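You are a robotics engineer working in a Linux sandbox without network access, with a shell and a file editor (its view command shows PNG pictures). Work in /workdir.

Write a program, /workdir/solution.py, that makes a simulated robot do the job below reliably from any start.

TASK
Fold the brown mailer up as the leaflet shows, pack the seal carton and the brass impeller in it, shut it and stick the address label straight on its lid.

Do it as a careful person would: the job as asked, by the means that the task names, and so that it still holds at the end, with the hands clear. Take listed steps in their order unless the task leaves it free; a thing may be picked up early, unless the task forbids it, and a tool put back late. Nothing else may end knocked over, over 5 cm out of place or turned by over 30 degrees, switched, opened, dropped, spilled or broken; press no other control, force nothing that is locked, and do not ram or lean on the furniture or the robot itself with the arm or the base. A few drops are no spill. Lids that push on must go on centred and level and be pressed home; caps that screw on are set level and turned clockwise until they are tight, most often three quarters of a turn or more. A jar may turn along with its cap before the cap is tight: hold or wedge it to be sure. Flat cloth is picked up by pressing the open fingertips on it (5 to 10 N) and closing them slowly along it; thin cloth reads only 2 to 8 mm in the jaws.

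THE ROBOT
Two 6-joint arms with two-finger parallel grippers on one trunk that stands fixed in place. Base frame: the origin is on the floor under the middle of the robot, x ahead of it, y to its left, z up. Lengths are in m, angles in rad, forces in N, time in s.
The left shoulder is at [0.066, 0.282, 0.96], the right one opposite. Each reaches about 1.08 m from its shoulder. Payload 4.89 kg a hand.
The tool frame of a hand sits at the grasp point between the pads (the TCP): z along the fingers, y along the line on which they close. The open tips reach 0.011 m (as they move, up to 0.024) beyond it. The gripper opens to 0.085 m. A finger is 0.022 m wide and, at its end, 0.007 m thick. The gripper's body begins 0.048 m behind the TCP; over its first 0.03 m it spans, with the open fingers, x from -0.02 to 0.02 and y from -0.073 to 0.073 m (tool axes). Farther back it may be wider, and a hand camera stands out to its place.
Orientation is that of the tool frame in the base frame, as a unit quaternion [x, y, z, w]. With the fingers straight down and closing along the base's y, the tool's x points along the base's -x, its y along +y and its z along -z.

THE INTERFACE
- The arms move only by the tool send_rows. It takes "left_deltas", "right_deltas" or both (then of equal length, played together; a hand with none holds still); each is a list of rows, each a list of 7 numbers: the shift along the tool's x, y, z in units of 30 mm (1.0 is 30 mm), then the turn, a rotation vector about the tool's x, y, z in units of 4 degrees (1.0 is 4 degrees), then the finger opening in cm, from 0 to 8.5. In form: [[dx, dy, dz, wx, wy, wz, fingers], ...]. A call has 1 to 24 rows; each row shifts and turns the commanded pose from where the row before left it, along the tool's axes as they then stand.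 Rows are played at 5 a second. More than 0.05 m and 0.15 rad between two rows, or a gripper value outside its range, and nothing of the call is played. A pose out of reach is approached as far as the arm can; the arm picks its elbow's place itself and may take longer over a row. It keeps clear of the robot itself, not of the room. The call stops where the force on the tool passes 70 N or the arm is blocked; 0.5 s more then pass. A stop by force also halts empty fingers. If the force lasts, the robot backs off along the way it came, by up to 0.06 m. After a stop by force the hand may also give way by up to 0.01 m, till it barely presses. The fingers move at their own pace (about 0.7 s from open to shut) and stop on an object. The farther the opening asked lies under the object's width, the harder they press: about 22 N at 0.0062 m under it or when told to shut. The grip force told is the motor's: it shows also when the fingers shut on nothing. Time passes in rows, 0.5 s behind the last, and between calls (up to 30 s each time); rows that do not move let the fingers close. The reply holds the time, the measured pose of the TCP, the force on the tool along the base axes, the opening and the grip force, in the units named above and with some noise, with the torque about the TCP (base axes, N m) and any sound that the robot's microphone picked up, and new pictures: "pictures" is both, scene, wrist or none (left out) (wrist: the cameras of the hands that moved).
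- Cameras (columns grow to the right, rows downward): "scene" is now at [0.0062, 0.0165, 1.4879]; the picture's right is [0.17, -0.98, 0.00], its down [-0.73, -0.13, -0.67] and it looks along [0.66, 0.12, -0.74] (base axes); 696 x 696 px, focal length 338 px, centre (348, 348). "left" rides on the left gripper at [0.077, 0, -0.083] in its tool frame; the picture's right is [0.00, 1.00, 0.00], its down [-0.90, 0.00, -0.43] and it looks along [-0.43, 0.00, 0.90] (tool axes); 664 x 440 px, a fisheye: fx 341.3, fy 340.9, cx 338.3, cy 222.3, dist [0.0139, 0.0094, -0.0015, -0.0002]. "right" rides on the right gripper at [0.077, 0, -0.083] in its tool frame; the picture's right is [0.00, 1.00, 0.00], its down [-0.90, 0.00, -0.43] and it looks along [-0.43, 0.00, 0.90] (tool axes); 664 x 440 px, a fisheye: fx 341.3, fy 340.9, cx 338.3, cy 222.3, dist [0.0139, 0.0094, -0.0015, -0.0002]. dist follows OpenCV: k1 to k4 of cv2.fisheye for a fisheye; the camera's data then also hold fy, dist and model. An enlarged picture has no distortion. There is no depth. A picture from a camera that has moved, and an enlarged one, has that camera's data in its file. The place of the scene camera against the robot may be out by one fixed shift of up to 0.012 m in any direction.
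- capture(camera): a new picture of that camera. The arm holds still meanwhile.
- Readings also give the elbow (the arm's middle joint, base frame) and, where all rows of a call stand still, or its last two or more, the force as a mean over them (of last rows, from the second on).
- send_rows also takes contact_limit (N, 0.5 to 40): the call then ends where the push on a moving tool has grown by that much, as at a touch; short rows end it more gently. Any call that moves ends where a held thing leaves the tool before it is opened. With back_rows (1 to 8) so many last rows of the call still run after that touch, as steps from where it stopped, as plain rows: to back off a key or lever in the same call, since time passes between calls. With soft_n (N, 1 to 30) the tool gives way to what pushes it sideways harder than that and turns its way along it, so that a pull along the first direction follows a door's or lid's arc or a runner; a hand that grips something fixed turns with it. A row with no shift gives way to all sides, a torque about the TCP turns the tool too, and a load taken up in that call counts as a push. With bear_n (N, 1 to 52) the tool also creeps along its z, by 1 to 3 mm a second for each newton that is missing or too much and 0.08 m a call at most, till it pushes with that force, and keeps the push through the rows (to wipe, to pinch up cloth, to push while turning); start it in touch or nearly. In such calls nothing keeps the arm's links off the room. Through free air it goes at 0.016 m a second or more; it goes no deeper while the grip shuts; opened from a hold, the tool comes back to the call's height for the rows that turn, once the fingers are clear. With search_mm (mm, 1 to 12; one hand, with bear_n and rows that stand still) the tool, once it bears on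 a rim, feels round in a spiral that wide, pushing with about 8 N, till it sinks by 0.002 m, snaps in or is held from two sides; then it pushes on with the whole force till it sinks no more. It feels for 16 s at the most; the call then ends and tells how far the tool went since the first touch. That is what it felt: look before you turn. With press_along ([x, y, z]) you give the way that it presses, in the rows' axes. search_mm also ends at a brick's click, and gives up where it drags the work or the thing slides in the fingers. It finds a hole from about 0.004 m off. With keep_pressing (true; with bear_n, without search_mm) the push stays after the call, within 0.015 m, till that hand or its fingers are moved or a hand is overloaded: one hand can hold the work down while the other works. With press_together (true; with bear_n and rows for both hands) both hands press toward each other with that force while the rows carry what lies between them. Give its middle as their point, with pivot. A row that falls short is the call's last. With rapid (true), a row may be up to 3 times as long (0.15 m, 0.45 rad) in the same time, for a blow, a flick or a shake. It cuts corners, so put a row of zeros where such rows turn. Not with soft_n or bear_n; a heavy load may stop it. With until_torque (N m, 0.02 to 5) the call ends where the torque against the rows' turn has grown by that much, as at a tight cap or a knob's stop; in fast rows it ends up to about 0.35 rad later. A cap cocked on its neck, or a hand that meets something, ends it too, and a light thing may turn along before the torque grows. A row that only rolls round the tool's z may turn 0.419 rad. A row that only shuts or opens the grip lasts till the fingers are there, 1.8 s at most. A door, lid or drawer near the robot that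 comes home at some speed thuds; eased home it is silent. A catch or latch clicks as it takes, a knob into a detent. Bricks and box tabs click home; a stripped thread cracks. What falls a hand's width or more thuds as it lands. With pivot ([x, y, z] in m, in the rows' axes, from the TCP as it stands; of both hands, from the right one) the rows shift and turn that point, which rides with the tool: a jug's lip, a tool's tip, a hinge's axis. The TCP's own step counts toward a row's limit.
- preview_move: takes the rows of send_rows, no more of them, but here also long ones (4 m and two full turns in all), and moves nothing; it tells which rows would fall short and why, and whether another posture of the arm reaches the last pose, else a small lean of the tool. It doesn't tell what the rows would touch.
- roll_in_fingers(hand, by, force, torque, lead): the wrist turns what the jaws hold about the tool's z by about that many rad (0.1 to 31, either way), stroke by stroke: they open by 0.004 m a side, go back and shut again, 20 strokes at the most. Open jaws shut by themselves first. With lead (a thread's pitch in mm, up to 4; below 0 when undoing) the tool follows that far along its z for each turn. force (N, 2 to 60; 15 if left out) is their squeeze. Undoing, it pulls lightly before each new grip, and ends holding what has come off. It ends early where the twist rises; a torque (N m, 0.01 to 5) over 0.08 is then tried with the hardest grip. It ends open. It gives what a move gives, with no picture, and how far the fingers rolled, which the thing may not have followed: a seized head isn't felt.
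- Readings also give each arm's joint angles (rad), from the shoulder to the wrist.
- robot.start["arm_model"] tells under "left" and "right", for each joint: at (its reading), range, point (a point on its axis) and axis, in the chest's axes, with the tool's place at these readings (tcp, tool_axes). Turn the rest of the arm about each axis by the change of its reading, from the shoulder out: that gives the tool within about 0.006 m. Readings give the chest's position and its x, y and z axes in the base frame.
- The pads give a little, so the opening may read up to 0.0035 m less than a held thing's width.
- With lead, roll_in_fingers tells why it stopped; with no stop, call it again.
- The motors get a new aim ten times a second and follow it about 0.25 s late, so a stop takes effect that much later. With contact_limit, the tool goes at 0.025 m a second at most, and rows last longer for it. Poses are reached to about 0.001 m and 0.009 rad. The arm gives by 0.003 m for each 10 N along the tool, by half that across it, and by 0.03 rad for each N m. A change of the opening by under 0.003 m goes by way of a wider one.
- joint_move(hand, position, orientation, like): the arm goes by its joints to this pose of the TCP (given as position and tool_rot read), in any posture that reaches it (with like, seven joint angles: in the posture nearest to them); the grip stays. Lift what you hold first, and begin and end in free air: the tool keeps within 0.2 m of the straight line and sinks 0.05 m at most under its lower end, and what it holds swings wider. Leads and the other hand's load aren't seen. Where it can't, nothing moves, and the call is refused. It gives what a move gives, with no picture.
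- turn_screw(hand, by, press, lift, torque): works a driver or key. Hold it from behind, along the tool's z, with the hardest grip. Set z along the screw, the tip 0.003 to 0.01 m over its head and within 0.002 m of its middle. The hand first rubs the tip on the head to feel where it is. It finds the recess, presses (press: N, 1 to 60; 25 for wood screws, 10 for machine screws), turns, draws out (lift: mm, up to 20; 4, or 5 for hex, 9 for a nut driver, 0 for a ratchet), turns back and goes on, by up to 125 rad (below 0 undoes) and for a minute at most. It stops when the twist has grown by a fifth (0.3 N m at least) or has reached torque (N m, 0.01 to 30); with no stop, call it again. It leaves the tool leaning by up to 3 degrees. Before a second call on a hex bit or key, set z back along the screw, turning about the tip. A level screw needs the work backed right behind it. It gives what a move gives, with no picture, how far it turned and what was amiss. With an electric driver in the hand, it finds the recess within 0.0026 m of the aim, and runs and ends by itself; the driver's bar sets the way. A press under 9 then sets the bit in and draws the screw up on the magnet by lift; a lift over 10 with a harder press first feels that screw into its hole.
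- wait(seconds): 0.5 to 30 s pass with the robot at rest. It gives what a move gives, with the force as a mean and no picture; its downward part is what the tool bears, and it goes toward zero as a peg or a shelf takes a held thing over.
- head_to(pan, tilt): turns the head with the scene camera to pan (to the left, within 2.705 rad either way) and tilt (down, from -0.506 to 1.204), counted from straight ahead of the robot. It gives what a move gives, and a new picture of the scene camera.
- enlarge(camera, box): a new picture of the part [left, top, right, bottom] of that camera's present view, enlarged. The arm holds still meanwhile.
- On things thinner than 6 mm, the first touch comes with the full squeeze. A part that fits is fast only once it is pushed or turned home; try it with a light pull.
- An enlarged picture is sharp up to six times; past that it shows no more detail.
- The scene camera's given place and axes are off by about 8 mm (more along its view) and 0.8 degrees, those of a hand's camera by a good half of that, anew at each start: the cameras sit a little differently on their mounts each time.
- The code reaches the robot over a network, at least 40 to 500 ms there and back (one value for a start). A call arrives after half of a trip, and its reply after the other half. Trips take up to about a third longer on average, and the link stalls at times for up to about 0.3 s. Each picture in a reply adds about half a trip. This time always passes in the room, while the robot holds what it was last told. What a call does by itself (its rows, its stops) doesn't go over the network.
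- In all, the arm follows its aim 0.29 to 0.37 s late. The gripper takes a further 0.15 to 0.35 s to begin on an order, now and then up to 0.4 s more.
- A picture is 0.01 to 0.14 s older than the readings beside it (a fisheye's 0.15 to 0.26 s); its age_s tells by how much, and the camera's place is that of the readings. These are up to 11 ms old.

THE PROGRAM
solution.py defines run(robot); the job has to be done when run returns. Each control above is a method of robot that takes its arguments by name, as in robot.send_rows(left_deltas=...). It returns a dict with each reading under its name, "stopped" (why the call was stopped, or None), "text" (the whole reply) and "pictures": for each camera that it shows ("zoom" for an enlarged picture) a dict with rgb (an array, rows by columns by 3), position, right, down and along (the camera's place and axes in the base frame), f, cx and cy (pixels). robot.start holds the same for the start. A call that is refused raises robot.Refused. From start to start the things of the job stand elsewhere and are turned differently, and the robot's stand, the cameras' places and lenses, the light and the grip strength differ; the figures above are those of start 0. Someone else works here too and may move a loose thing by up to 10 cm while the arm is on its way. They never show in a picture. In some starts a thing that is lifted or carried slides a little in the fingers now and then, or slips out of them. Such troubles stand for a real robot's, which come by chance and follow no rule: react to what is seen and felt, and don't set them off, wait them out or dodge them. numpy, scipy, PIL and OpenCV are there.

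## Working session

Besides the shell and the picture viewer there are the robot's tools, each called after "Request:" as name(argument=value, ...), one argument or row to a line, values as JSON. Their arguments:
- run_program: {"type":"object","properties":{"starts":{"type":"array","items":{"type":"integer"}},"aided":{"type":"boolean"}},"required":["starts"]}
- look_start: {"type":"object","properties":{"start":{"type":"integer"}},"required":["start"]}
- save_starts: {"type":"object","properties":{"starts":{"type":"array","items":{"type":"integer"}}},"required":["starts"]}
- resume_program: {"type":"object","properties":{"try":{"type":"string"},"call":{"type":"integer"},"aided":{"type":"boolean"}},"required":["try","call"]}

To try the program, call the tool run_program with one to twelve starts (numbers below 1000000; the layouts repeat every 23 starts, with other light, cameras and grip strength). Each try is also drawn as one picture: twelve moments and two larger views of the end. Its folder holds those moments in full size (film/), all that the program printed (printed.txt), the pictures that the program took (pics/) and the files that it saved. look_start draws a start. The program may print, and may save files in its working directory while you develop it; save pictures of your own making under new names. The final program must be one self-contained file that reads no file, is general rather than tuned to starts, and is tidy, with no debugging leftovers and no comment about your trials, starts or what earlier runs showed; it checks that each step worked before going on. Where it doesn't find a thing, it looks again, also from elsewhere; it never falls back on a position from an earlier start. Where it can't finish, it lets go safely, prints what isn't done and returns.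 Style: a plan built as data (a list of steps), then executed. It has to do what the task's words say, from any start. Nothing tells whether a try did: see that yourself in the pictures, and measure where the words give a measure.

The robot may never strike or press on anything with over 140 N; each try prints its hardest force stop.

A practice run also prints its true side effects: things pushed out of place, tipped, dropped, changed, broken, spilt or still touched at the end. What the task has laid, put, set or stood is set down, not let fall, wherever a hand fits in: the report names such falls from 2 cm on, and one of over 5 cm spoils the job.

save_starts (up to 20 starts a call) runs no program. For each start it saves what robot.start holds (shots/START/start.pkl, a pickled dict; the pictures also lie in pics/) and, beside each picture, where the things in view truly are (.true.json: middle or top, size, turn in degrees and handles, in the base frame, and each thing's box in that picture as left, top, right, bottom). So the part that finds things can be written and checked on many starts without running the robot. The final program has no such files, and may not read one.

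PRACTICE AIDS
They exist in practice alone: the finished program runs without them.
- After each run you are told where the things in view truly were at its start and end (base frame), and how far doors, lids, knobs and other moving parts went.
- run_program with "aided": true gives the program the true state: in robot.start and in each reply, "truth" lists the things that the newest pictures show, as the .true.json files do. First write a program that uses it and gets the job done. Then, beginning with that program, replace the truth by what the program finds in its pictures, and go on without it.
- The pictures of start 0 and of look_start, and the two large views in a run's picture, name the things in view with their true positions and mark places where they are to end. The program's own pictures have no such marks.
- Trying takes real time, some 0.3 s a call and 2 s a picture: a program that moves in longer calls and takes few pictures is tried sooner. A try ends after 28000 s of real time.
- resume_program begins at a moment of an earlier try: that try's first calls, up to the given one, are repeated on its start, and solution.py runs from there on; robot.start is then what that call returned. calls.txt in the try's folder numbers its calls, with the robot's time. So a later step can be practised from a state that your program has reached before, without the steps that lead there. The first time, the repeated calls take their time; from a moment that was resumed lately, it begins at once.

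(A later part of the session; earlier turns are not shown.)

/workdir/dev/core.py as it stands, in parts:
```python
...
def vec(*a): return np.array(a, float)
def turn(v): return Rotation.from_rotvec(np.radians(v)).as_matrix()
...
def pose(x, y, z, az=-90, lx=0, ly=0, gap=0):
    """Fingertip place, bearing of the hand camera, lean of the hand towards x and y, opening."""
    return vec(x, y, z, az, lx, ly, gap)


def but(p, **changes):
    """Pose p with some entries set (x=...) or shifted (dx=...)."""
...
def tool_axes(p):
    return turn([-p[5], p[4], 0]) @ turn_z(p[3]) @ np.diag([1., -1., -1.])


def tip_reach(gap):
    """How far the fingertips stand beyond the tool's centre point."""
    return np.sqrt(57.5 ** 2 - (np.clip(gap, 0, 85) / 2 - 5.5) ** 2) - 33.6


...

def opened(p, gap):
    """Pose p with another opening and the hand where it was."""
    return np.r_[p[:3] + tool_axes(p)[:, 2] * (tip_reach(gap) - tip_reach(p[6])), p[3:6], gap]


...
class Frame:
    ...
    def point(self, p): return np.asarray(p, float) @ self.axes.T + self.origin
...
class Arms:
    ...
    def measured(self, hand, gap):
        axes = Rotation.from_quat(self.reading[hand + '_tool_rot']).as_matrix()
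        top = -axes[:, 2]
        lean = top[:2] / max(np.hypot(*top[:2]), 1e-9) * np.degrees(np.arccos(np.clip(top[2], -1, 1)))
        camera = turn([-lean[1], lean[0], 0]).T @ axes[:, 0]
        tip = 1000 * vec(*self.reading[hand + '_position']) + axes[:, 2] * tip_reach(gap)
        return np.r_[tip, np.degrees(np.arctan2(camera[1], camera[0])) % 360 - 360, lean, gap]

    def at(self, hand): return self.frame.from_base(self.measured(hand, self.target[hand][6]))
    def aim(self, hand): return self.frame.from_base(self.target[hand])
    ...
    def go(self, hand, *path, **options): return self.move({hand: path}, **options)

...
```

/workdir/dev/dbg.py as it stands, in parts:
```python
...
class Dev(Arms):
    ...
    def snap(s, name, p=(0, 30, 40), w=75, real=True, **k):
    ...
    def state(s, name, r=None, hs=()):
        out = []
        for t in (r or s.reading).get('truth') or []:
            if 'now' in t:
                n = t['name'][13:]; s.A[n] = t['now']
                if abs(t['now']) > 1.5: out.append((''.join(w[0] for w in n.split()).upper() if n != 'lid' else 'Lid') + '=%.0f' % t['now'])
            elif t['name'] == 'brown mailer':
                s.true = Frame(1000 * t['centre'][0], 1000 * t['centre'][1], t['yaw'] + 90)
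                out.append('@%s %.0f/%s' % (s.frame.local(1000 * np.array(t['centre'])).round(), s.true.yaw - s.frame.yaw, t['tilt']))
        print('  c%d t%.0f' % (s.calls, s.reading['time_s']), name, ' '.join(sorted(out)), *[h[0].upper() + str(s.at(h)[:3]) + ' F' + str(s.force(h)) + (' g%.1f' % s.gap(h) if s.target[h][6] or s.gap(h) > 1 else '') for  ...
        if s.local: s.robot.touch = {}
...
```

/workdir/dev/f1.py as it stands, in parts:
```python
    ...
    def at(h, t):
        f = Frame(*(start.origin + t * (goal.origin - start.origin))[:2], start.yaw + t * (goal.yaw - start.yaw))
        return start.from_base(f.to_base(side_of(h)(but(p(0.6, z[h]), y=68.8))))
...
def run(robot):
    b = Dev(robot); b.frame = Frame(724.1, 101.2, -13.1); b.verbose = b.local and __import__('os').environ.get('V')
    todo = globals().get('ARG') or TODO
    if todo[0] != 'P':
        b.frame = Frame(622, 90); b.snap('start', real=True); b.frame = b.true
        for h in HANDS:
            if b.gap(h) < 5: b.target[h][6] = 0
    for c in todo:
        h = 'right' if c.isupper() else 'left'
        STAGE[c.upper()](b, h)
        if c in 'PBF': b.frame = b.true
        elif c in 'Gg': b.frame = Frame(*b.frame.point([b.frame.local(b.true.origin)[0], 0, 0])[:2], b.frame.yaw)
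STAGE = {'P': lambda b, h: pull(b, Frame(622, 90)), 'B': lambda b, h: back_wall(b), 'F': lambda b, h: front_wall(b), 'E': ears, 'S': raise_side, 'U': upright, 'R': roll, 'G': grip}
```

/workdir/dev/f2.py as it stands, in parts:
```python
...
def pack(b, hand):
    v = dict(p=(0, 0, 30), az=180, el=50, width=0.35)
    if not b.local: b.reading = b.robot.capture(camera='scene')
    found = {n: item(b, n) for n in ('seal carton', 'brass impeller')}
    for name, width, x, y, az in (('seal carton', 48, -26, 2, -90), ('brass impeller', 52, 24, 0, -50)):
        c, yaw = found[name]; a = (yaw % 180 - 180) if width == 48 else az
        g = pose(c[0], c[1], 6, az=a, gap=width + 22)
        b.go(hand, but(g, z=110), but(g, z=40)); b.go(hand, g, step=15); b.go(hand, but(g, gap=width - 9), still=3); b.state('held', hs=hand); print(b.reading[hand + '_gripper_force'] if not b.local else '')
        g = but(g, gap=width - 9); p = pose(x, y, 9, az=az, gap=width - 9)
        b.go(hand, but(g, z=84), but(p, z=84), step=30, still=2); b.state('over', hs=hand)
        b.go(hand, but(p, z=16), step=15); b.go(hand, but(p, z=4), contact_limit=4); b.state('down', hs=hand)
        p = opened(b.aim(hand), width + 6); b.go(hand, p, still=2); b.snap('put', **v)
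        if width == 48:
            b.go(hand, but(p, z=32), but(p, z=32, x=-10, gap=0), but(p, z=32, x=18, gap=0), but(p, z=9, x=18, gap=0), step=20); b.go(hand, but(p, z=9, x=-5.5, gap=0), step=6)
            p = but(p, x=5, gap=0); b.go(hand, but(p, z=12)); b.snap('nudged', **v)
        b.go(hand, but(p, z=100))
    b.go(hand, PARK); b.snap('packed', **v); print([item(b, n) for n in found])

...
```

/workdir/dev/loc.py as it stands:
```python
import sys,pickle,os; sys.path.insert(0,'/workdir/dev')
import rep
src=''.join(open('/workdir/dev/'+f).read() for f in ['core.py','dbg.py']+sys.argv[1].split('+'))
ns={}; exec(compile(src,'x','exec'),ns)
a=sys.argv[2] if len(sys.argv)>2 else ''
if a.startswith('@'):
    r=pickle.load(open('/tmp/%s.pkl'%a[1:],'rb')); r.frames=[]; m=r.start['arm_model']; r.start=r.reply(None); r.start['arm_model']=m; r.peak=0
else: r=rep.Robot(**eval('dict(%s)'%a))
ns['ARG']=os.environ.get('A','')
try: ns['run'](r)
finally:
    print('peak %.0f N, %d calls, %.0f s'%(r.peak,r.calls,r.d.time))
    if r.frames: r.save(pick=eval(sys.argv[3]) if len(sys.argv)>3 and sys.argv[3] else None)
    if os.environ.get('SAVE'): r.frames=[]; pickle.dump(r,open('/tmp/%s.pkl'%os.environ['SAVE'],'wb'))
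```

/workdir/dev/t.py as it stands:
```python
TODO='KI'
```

```bash
cd /workdir/dev; python3 - <<'E'
s=open('f2.py').read()
s=s.replace("b.go(hand, but(g, z=110), but(g, z=40));","b.go(hand, pose(250, -10, 110), but(g, z=110), but(g, z=40));")
s=s.replace("b.go(hand, but(g, z=84), but(p, z=84), step=30, still=2)","b.go(hand, but(g, z=36), but(p, x=max(c[0], 235), z=36), but(p, x=190, z=36), but(p, x=150, z=84), but(p, z=84), step=30, still=2)")
s=s.replace("; print(b.reading[hand + '_gripper_force'] if not b.local else '')","")
open('f2.py','w').write(s)
s=open('dbg.py').read()
s=s.replace("if abs(t['now']) > 1.5:","if abs(t['now'] - (90 if getattr(s, 'formed', 0) and n.split()[-1] in ('ear', 'wall', 'top') else 0)) > (3 if getattr(s, 'formed', 0) else 1.5):")
open('dbg.py','w').write(s)
s=open('f1.py').read()
s=s.replace("        STAGE[c.upper()](b, h)","        b.formed = c.upper() in 'KIHWTDLA'; STAGE[c.upper()](b, h)")
open('f1.py','w').write(s)
E
A=KI SAVE=s4 V=1 python3 loc.py f1.py+f2.py+t.py @s3 | cut -c1-330;  A=HwhWTdL V=1 python3 loc.py f1.py+f2.py+t.py @s4 | cut -c1-300
```

```text
  c0 t188 #1 start @[-2. -2.  4.] -1/1 BW=83 FW=90 LBE=90 LFE=90 LIW=89 LOW=89 LWT=89 RBE=90 RFE=90 RIW=89 ROW=89 RWT=89 | 
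  c4 t196 #2 back @[1. 0. 1.] 0/0 BW=83 | knuckleR>FW:2 linkR>FW:2 linkR>RIW:4 padR>FW
  c7 t202 held @[1. 0. 1.] 0/0 BW=83 R[276.9 148.5   3.5] F[ 0.  -0.4 -0.2] g47.9 | padR>seal carton padR>top
  c8 t208 over @[1. 0. 1.] 0/0 BW=83 R[-24.9   1.6  83.9] F[ 0.  -0.1  0. ] g47.9 | padR>seal carton
  c10 t211 down @[1. 0. 1.] 0/0 BW=83 R[-25.9   2.    3.7] F[ 0.2 -0.1 -0.1] g47.9 | couplerR>LIW couplerR>LWT:1 knuckleR>LIW:2 knuckleR>LWT:5 padR>seal carton
  c11 t212 #3 put @[-1. -0.  1.] 0/0 BW=83 | couplerR>LBE:5 couplerR>LIW couplerR>LWT:1 knuckleR>LIW:1 padR>seal carton
  c14 t217 #4 nudged @[-1. -0.  1.] 0/0 BW=83 | couplerR>LIW:0 couplerR>LWT:2 knuckleR>LIW:2 knuckleR>LWT:4 padR>seal carton
  c18 t224 held @[-1. -0.  1.] 0/0 BW=83 R[278.7  40.6  21.6] F[-3.8 -3.9 59.6] g77.2 | padR>seal carton
  c19 t228 over @[-1. -0.  1.] 0/0 BW=83 R[25.  -0.2 81.5] F[-0.1 -0.2  0. ] g43.0 | padR>seal carton
  c21 t231 down @[-1. -0.  1.] 0/0 BW=83 R[24.  -0.   5.1] F[-0.3 -0.1 -0.2] g43.0 | 
  c22 t233 #5 put @[-1. -0.  1.] 0/0 BW=83 | couplerR>FW:4 couplerR>RBE:5 couplerR>RIW:1 couplerR>RWT:3
  c24 t236 #6 packed @[-1. -0.  1.] 0/0 BW=83 | couplerR>FW:4 couplerR>RIW:2 couplerR>RWT:3
[(array([249. ,   8.3,   9.5]), np.float64(127.22454430303289)), (array([291.5,  50.4,   9. ]), np.float64(89.89233754261934))]
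peak 69 N, 96 calls, 236 s
  c0 t236 #1 start @[-1. 70.  1.] -1/0 BW=83 FW=88 LBE=89 LFE=90 LIW=89 LOW=89 LWT=89 RBE=89 RFE=90 RIW=89 ROW=89 RWT=89 | 
  c3 t241 side @[-0.  0.  1.] -0/0 BW=83 R[ 90.1 -23.6  34.7] F[0.1 0.2 0.1] g9.5 | knuckleR>RIW:4 knuckleR>ROW:4 knuckleR>RWT:4 linkR>RIW:5 linkR>ROW:5 padR>RFE:3 padR>RIW padR>ROW padR>RWT:1
  c4 t245 #2 ready @[-0.  0.  2.] -0/0 BW=83 | knuckleR>RIW:4 knuckleR>ROW:4 knuckleR>RWT:3 linkR>RIW:5 linkR>ROW:5 padL>LLW:1 padR>RFE:3 padR>RIW padR>ROW padR>RWT:1
  c5 t247 #3 70 @[-0. -3.  2.] 2/1 FW=83 LLW=11 Lid=10 | knuckleL>LLW:4 knuckleR>RIW:3 knuckleR>ROW:4 knuckleR>RWT:3 linkR>RIW:5 linkR>ROW:5 padL>LLW padR>RFE:3 padR>RIW padR>ROW padR>RWT:1
  c6 t248 #4 130 @[ 0. -4.  2.] 2/0 FW=83 LLW=18 Lid=26 | couplerL>LLW knuckleL>LLW knuckleR>RIW:4 knuckleR>ROW:3 knuckleR>RWT:3 linkR>RIW:5 linkR>ROW:5 padL>LLW padL>lid padR>RFE:3 padR>RIW padR>ROW padR>RWT:1 sboxR>TF
  c8 t251 #5 pinched @[-1. -3.  2.] 1/0 FW=83 LLW=13 Lid=22 | couplerL>LLW knuckleL>LLW:1 knuckleR>RIW:3 knuckleR>ROW:3 knuckleR>RWT:3 linkR>RIW:5 linkR>ROW:5 padL>lid:4 padR>RFE:3 padR>RIW padR>ROW padR>RWT:1 sboxR>TF
pinched t=251 L[-52.   65.9 122.2] F[-0.5  1.2  1.2] g2.9 
  c9 t253 #6 free @[-0. -2.  2.] 0/0 FW=83 Lid=5 | couplerL>LLW knuckleL>LLW knuckleR>RIW:3 knuckleR>ROW:3 knuckleR>RWT:3 linkR>RIW:5 linkR>ROW:4 linkR>RWT:5 padL>LLW padL>lid padR>RFE:3 padR>RIW padR>ROW padR>RWT:1 sboxR>TF sboxR>lid:4
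  c13 t261 side @[ 0. -2.  2.] -0/0 FW=83 Lid=5 L[-89.9 -23.7  34.8] F[-0.7 -0.1  0.6] g9.5 | knuckleL>LIW:4 knuckleL>LOW:4 knuckleL>LWT:4 knuckleR>RIW:3 knuckleR>ROW:3 knuckleR>RWT:3 linkL>LIW:5 linkR>RIW:5 linkR>ROW:5 padL>LFE:3 padL>LIW padL>LLW:0 padL>LOW padL>LWT:1 padR>RFE:3 padR>RIW padR>ROW 
  c16 t268 #7 ready @[ 1. -2.  2.] 0/0 FW=83 Lid=5 | knuckleL>LIW:4 knuckleL>LOW:4 knuckleL>LWT:3 knuckleR>RIW:3 knuckleR>ROW:3 knuckleR>RWT:3 linkL>LIW:5 linkL>LOW:5 linkR>RIW:5 linkR>ROW:5 padL>LFE:3 padL>LIW padL>LOW padL>LWT:1 padR>RFE:3 padR>RIW padR>ROW padR>RWT:1
  c17 t270 #8 70 @[ 1. -3.  2.] -1/0 FW=83 Lid=15 RLW=5 | knuckleL>LIW:4 knuckleL>LOW:4 knuckleL>LWT:3 knuckleR>RLW:3 linkL>LIW:5 linkL>LOW:5 padL>LFE:3 padL>LIW padL>LOW padL>LWT:1 padR>RLW
  c18 t272 #9 130 @[-0. -5.  1.] -2/0 FW=83 Lid=25 RLW=18 | couplerR>RLW knuckleL>LIW:4 knuckleL>LOW:4 knuckleL>LWT:3 knuckleR>RLW linkL>LIW:5 linkL>LOW:5 padL>LFE:3 padL>LIW padL>LOW padL>LWT:1 padR>RLW padR>lid sboxL>TF
  c20 t274 #10 pinched @[ 1. -4.  2.] -1/0 FW=83 Lid=21 RLW=13 | couplerR>RLW knuckleL>LIW:3 knuckleL>LOW:4 knuckleL>LWT:3 knuckleR>RLW:1 linkL>LIW:5 linkL>LOW:5 padL>LFE:3 padL>LIW padL>LOW padL>LWT:1 padR>lid:4 sboxL>TF
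pinched t=274 R[ 51.9  65.9 122.2] F[0.5 1.3 1.3] g2.9 
  c21 t276 #11 free @[ 0. -4.  2.] -0/0 FW=83 Lid=5 | couplerR>RLW knuckleL>LIW:3 knuckleL>LOW:3 knuckleL>LWT:3 knuckleR>RLW linkL>LIW:5 linkL>LOW:4 linkL>LWT:5 padL>LFE:3 padL>LIW padL>LOW padL>LWT:1 padR>RLW padR>lid sboxL>TF sboxL>lid:4
  REACH right [0.8 0.1 1. ] [ 0.4  1.3  0.   1.   1.5 -1.1] 0.096
  c25 t287 #12 tuck @[ 0. -4.  2.] -0/0 FW=83 Lid=7 | knuckleL>LIW:3 knuckleL>LOW:3 knuckleL>LWT:3 linkL>LIW:4 linkL>LOW:4 padL>LFE:3 padL>LIW padL>LOW padL>LWT:1 padR>RLW:0 padR>TF
  ARM LOW right 0.762
  c26 t291 #13 folded @[ 1. -4.  2.] 0/1 BW=82 FW=83 Lid=6 TF=131 | couplerR>TF:4 knuckleL>LIW:3 knuckleL>LOW:3 knuckleL>LWT:3 knuckleR>TF linkL>LIW:4 linkL>LOW:4 linkL>LWT:5 padL>LFE:3 padL>LIW padL>LOW padL>LWT:1 padR>TF
folded t=291 L[-89.6 -23.3  34.6] F[ 1.2  1.3 -0.1] g9.5 R[ 25.   49.5 169.7] F[-0.  -1.2  5.3] 
  ARM LOW right 0.732
  c29 t296 #14 free @[ 0. -4.  2.] -0/0 BW=83 FW=83 Lid=7 TF=75 | knuckleL>LIW:2 knuckleL>LOW:3 knuckleL>LWT:3 linkL>LIW:4 linkL>LOW:4 linkL>LWT:5 padL>LFE:3 padL>LIW padL>LOW padL>LWT:1 padR>TF sboxL>TF:3
  c32 t303 top @[-70. -88.   2.] 271/0 BW=83 FW=83 Lid=4 TF=74 L[-99.3   0.6  68.4] F[ 1.9  1.  19.6] g9.5 | knuckleL>LIW:3 knuckleL>LOW:3 knuckleL>LWT:3 linkL>LIW:4 linkL>LOW:4 padL>LFE:3 padL>LIW padL>LOW padL>LWT:1 padR>TF:1
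  REACH right [0.7 0.1 1. ] [ 0.4  1.3  0.   0.8  1.4 -1.1] 0.147
  ARM LOW right 0.582
  c33 t307 #15 ready @[-70. -88.   2.] 271/0 BW=83 FW=83 Lid=5 TF=74 | padL>LFE:3 padL>LIW padL>LOW padL>LWT:1
  REACH right [0.8 0.1 0.9] [ 0.2  1.9  0.  -1.1  1.1 -1.3] 0.715
  ARM LOW right 0.584
  c34 t310 #16 45 @[-70. -89.   1.] 271/0 BW=83 FW=83 Lid=7 TF=74 | couplerR>TF:3 couplerR>lid:4 linkR>TF linkR>lid padL>LFE:3 padL>LIW padL>LOW padL>LWT:1
45 t=310 L[-99.2   0.5  67.9] F[ 2.1  0.7 17.8] g9.5 R[ 14.7  -8.1 135.9] F[ 1.3 31.1 62.7] g30.5 
  REACH right [0.7 0.1 0.9] [ 0.5  0.4  2.6 -1.1  1.6 -1. ] 0.796
peak 70 N, 131 calls, 311 sTraceback (most recent call last):
  File "/workdir/dev/loc.py", line 10, in <module>
    try: ns['run'](r)
         ~~~~~~~~~^^^
  File "x", line 347, in run
  File "x", line 424, in shut
  File "x", line 165, in go
  File "x", line 131, in move
  File "x", line 197, in send
Failed: blocked
```

```bash
cd /workdir/dev; python3 - <<'E'
s=open('core.py').read()
a=s.index("        axes = Rotation.from_quat(self.reading"); e=s.index("    def at(self")
s=s[:a]+'''        axes = Rotation.from_quat(self.reading[hand + '_tool_rot']).as_matrix()
        return pose_of(1000 * vec(*self.reading[hand + '_position']) + axes[:, 2] * tip_reach(gap), axes, gap, -180)

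'''+s[e:]
s=s.replace('''def opened(p, gap):''','''def pose_of(tip, axes, gap, bearing):
    """The pose with these tool axes, its camera's bearing counted near the given one."""
    top = -axes[:, 2]
    lean = top[:2] / max(np.hypot(*top[:2]), 1e-9) * np.degrees(np.arccos(np.clip(top[2], -1, 1)))
    camera = turn([-lean[1], lean[0], 0]).T @ axes[:, 0]
    return np.r_[tip, (np.degrees(np.arctan2(camera[1], camera[0])) - bearing + 180) % 360 - 180 + bearing, lean, gap]


def swung(p, centre, rotation):
    """Pose p turned about a point."""
    return pose_of(centre + turn(rotation) @ (p[:3] - centre), turn(rotation) @ tool_axes(p), p[6], p[3])


def opened(p, gap):''')
open('core.py','w').write(s)
s=open('f2.py').read()
s=s.replace("b.go(hand, g, step=15);","b.go(hand, g, step=15, still=1);").replace("b.state('held', hs=hand)\n        g =","b.snap('held', p=c, real=False, el=20, width=0.2)\n        g =").replace("b.state('over', hs=hand)\n        b.go(hand, but(p, z=16)","b.snap('over', real=False, el=10, width=0.3)\n        b.go(hand, but(p, z=16)")
open('f2.py','w').write(s)
E
A=KI SAVE=s4 V=1 python3 loc.py f1.py+f2.py+t.py @s3 "[2,3,4,5]" | cut -c1-230
```

```text
  c0 t188 #1 start @[-2. -2.  4.] -1/1 BW=83 FW=90 LBE=90 LFE=90 LIW=89 LOW=89 LWT=89 RBE=90 RFE=90 RIW=89 ROW=89 RWT=89 | 
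  c4 t196 #2 back @[1. 0. 1.] 0/0 BW=83 | knuckleR>FW:2 linkR>FW:2 linkR>RIW:4 padR>FW
  c7 t203 #3 held @[1. 0. 1.] 0/0 BW=83 | padR>seal carton padR>top
  c8 t208 #4 over @[1. 0. 1.] 0/0 BW=83 | padR>seal carton
  c10 t211 down @[1. 0. 1.] 0/0 BW=83 R[-25.9   2.    3.7] F[-0.1 -0.1 -0.4] g47.9 | couplerR>LIW couplerR>LWT:1 knuckleR>LIW:2 knuckleR>LWT:5 padR>seal carton
  c11 t212 #5 put @[-1. -0.  1.] 0/0 BW=83 | couplerR>LBE:5 couplerR>LIW couplerR>LWT:1 knuckleR>LIW:1 padR>seal carton
  c14 t217 #6 nudged @[-1. -0.  1.] 0/0 BW=83 | couplerR>LIW:0 couplerR>LWT:2 knuckleR>LIW:2 knuckleR>LWT:4 padR>seal carton
  c18 t224 #7 held @[-1. -0.  1.] 0/0 BW=83 | padR>seal carton
  c19 t229 #8 over @[-1. -0.  1.] 0/0 BW=83 | padR>seal carton
  c21 t232 down @[-1. -0.  1.] 0/0 BW=83 R[24.  -0.   5.1] F[ 0.1 -0.  -0.2] g43.0 | 
  c22 t233 #9 put @[-1. -0.  1.] 0/0 BW=83 | couplerR>FW:4 couplerR>RBE:5 couplerR>RIW:1 couplerR>RWT:3
  c24 t237 #10 packed @[-1. -0.  1.] 0/0 BW=83 | couplerR>FW:4 couplerR>RIW:2 couplerR>RWT:3
[(array([249.6,   7.7,   9.5]), np.float64(126.74830751549439)), (array([291.2,  50.1,   9. ]), np.float64(91.5226354136165))]
peak 68 N, 96 calls, 237 s
```

View /tmp/a.png

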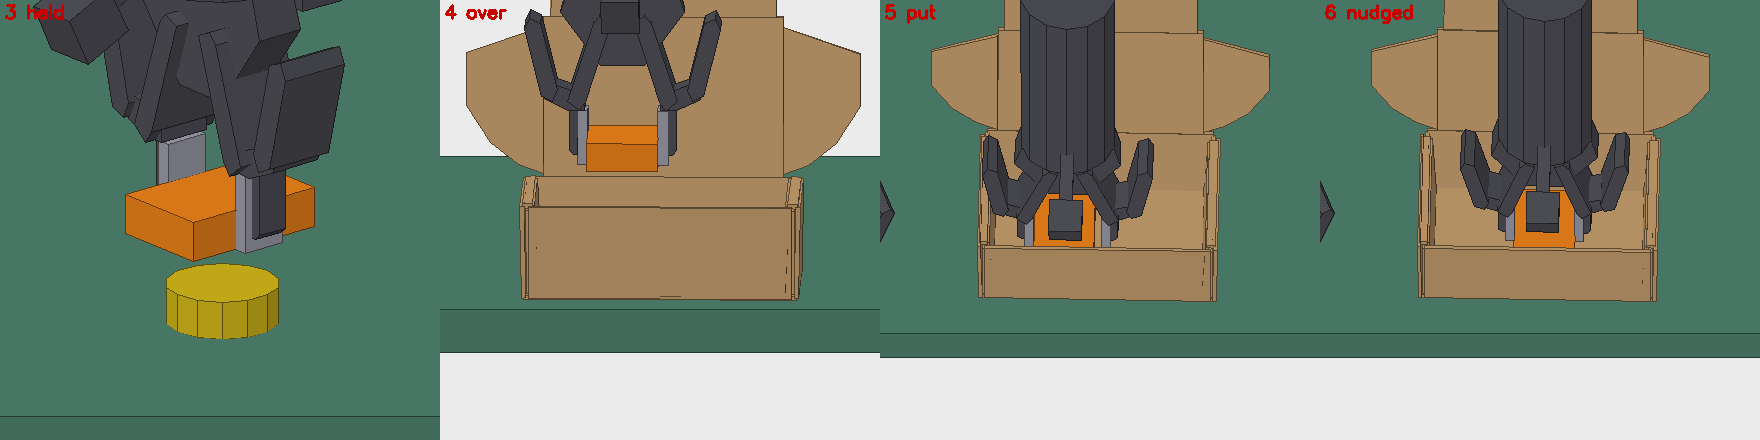

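```bash
cd /workdir; ls; ls dev; cat dev/core.py
```

```text
dev
pics
runs
shots
solution.py
start0
core.py
dbg.py
e1.py
e2.py
e3.py
e4.py
e5.py
e6.py
e7.py
e8.py
f1.py
f2.py
kin.py
lay.py
lib0.py
lib1.py
lib2.py
loc.py
mont.py
rep.py
t.py
vis.py
import re, time
import cv2
import numpy as np
from scipy.spatial.transform import Rotation

HANDS = ('left', 'right')
TABLE = 740.0
UP = np.array([0., 0., 1.])


class Failed(Exception):
    """A step did not have the effect it should have."""


def sind(a): return np.sin(np.radians(a))
def cosd(a): return np.cos(np.radians(a))
def vec(*a): return np.array(a, float)
def turn(v): return Rotation.from_rotvec(np.radians(v)).as_matrix()
def turn_z(a): return turn([0, 0, a])
def other(hand): return HANDS[hand == 'left']


def pose(x, y, z, az=-90, lx=0, ly=0, gap=0):
    """Fingertip place, bearing of the hand camera, lean of the hand towards x and y, opening."""
    return vec(x, y, z, az, lx, ly, gap)


def but(p, **changes):
    """Pose p with some entries set (x=...) or shifted (dx=...)."""
    p = p.copy()
    names = ('x', 'y', 'z', 'az', 'lx', 'ly', 'gap')
    for name, value in changes.items():
        if name in names:
            p[names.index(name)] = value
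        else:
            p[names.index(name[1:])] += value
    return p


def mirrored(p):
    return p * vec(-1, 1, 1, -1, -1, 1, 1) - vec(0, 0, 0, 180, 0, 0, 0)


def tool_axes(p):
    return turn([-p[5], p[4], 0]) @ turn_z(p[3]) @ np.diag([1., -1., -1.])


def tip_reach(gap):
    """How far the fingertips stand beyond the tool's centre point."""
    return np.sqrt(57.5 ** 2 - (np.clip(gap, 0, 85) / 2 - 5.5) ** 2) - 33.6


def tcp(p):
    axes = tool_axes(p)
    return p[:3] - axes[:, 2] * tip_reach(p[6]), axes


def pose_of(tip, axes, gap, bearing):
    """The pose with these tool axes, its camera's bearing counted near the given one."""
    top = -axes[:, 2]
    lean = top[:2] / max(np.hypot(*top[:2]), 1e-9) * np.degrees(np.arccos(np.clip(top[2], -1, 1)))
    camera = turn([-lean[1], lean[0], 0]).T @ axes[:, 0]
    return np.r_[tip, (np.degrees(np.arctan2(camera[1], camera[0])) - bearing + 180) % 360 - 180 + bearing, lean, gap]


def swung(p, centre, rotation):
    """Pose p turned about a point."""
    return pose_of(centre + turn(rotation) @ (p[:3] - centre), turn(rotation) @ tool_axes(p), p[6], p[3])


def opened(p, gap):
    """Pose p with another opening and the hand where it was."""
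    return np.r_[p[:3] + tool_axes(p)[:, 2] * (tip_reach(gap) - tip_reach(p[6])), p[3:6], gap]


def drawn_back(p, distance):
    return np.r_[p[:3] - tool_axes(p)[:, 2] * distance, p[3:]]


class Frame:
    """A frame on the table top: at yaw 0 its x points to the robot's right and its y away from it."""

    def __init__(self, x, y, yaw=0.0):
        self.origin, self.yaw, self.axes = vec(x, y, TABLE), yaw, turn_z(yaw - 90)

    def point(self, p): return np.asarray(p, float) @ self.axes.T + self.origin
    def local(self, p): return (np.asarray(p, float) - self.origin) @ self.axes

    def to_base(self, p):
        return np.r_[self.point(p[:3]), p[3] + self.yaw - 90, self.axes[:2, :2] @ p[4:6], p[6]]

    def from_base(self, p):
        return np.r_[self.local(p[:3]), p[3] - self.yaw + 90, p[4:6] @ self.axes[:2, :2], p[6]]


class Arms:
    """Moves the hands along poses given in self.frame."""

    def __init__(self, robot):
        self.robot, self.reading, self.frame = robot, robot.start, Frame(700, 0)
        self.target = {h: self.measured(h, self.gap(h) * (self.gap(h) > 2)) for h in HANDS}
        self.clicks, self.patience = 0, 6

    def gap(self, hand): return float(np.clip(1000 * self.reading[hand + '_finger_gap'], 0, 85))

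    def measured(self, hand, gap):
        axes = Rotation.from_quat(self.reading[hand + '_tool_rot']).as_matrix()
        return pose_of(1000 * vec(*self.reading[hand + '_position']) + axes[:, 2] * tip_reach(gap), axes, gap, -180)

    def at(self, hand): return self.frame.from_base(self.measured(hand, self.target[hand][6]))
    def aim(self, hand): return self.frame.from_base(self.target[hand])

    def force(self, hand):
        return vec(*self.reading.get(hand + '_mean force', self.reading[hand + '_contact_force'])) @ self.frame.axes

    def resync(self, hand, turned=False):
        n = 6 if turned else 3
        self.target[hand][:n] = self.measured(hand, self.target[hand][6])[:n]

    def send(self, **call):
        self.reading = self.robot.send_rows(**call)
        self.clicks += sum(line.count('click') for line in self.reading['text'].splitlines() if 'heard' in line)
        return self.reading

    def move(self, paths, step=45, swing=8.2, still=0, push=None, **options):
        """Play the hands' paths together, waypoint by waypoint. True if a force stopped them."""
        for h in paths:
            if np.linalg.norm(self.force(h)) < 3.5 and np.linalg.norm((self.at(h) - self.aim(h))[:3]) > 1.5:
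                self.resync(h)
        count = max(map(len, paths.values()))
        ahead = [{h: self.frame.to_base(path[min(i, len(path) - 1)]) for h, path in paths.items()} for i in range(count)]
        ahead = self.divided(ahead, step, swing) + ahead[-1:] * still
        stopped = None
        while ahead and not stopped:
            part, ahead = ahead[:24], ahead[24:]
            rows = {h + '_deltas': [self.row(a, b[h]) for a, b in zip([self.target[h]] + [p[h] for p in part], part)] for h in paths}
            if push is not None:
                way = tool_axes(self.target[next(iter(paths))]).T @ self.frame.axes @ push
                options['press_along'] = [float(x) for x in way / np.linalg.norm(way)]
            stopped = self.send(**rows, **options)['stopped']
            for h in paths:
                self.target[h] = part[-1][h].copy()
                if stopped or ('bear_n' in options and not ahead):
                    self.resync(h, turned=bool(stopped))
            if stopped and 'left the tool' in stopped:
                row = re.search(r'row (\d+)', stopped + self.reading['text'])
                rest = part[int(row.group(1)) - 1 if row else -1:] + ahead
                ahead, stopped = (self.divided(rest[:1], step, swing) + rest[1:]) * (self.patience > 0), None
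                self.patience -= 1
        self.patience = 6
        return bool(stopped)

    def divided(self, waypoints, step, swing):
        """The way through the waypoints in pieces that each fit into one row."""
        way = [{h: self.target[h] for h in waypoints[0]}]
        for end in waypoints:
            start, n = way[-1], 1
            while not all(self.fits(np.linspace(start[h], end[h], n + 1), step, swing) for h in end):
                n += 1
            way += [{h: opened(start[h] + (end[h] - start[h]) * i / n, end[h][6]) for h in end} for i in range(1, n + 1)]
        return way[1:]

    def fits(self, poses, step, swing):
        rows = np.array([self.row(a, b) for a, b in zip(poses, poses[1:])])
        return (np.linalg.norm(rows[:, :3], axis=1).max() * 30 <= step + 1e-3
                and np.linalg.norm(rows[:, 3:6], axis=1).max() * 4 <= swing + 1e-3)

    @staticmethod
    def row(a, b):
        (p, axes), (q, next_axes) = tcp(a), tcp(b)
        spin = Rotation.from_matrix(axes.T @ next_axes).as_rotvec(degrees=True)
        return [round(float(x), 6) for x in (*(axes.T @ (q - p) / 30), *(spin / 4), b[6] / 10)]

    def go(self, hand, *path, **options): return self.move({hand: path}, **options)

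    def settle(self, hand, goal, tolerance=0.8):
        """Take out what is left of the error at the end of a move."""
        for _ in range(3):
            if np.abs(self.at(hand)[:3] - goal[:3]).max() < tolerance:
                return
            self.resync(hand)
            self.go(hand, goal, still=1)

    def press(self, hand, newtons, way=-UP, rows=5):
        """Bear on what lies ahead and keep bearing. True once the force has built up."""
        for _ in range(5):
            self.go(hand, self.aim(hand), still=rows - 1, bear_n=newtons, keep_pressing=True, push=way)
            if -self.reading_force(hand) @ way > 0.7 * newtons:
                return True
        return False

    def reading_force(self, hand): return vec(*self.reading[hand + '_contact_force']) @ self.frame.axes
```

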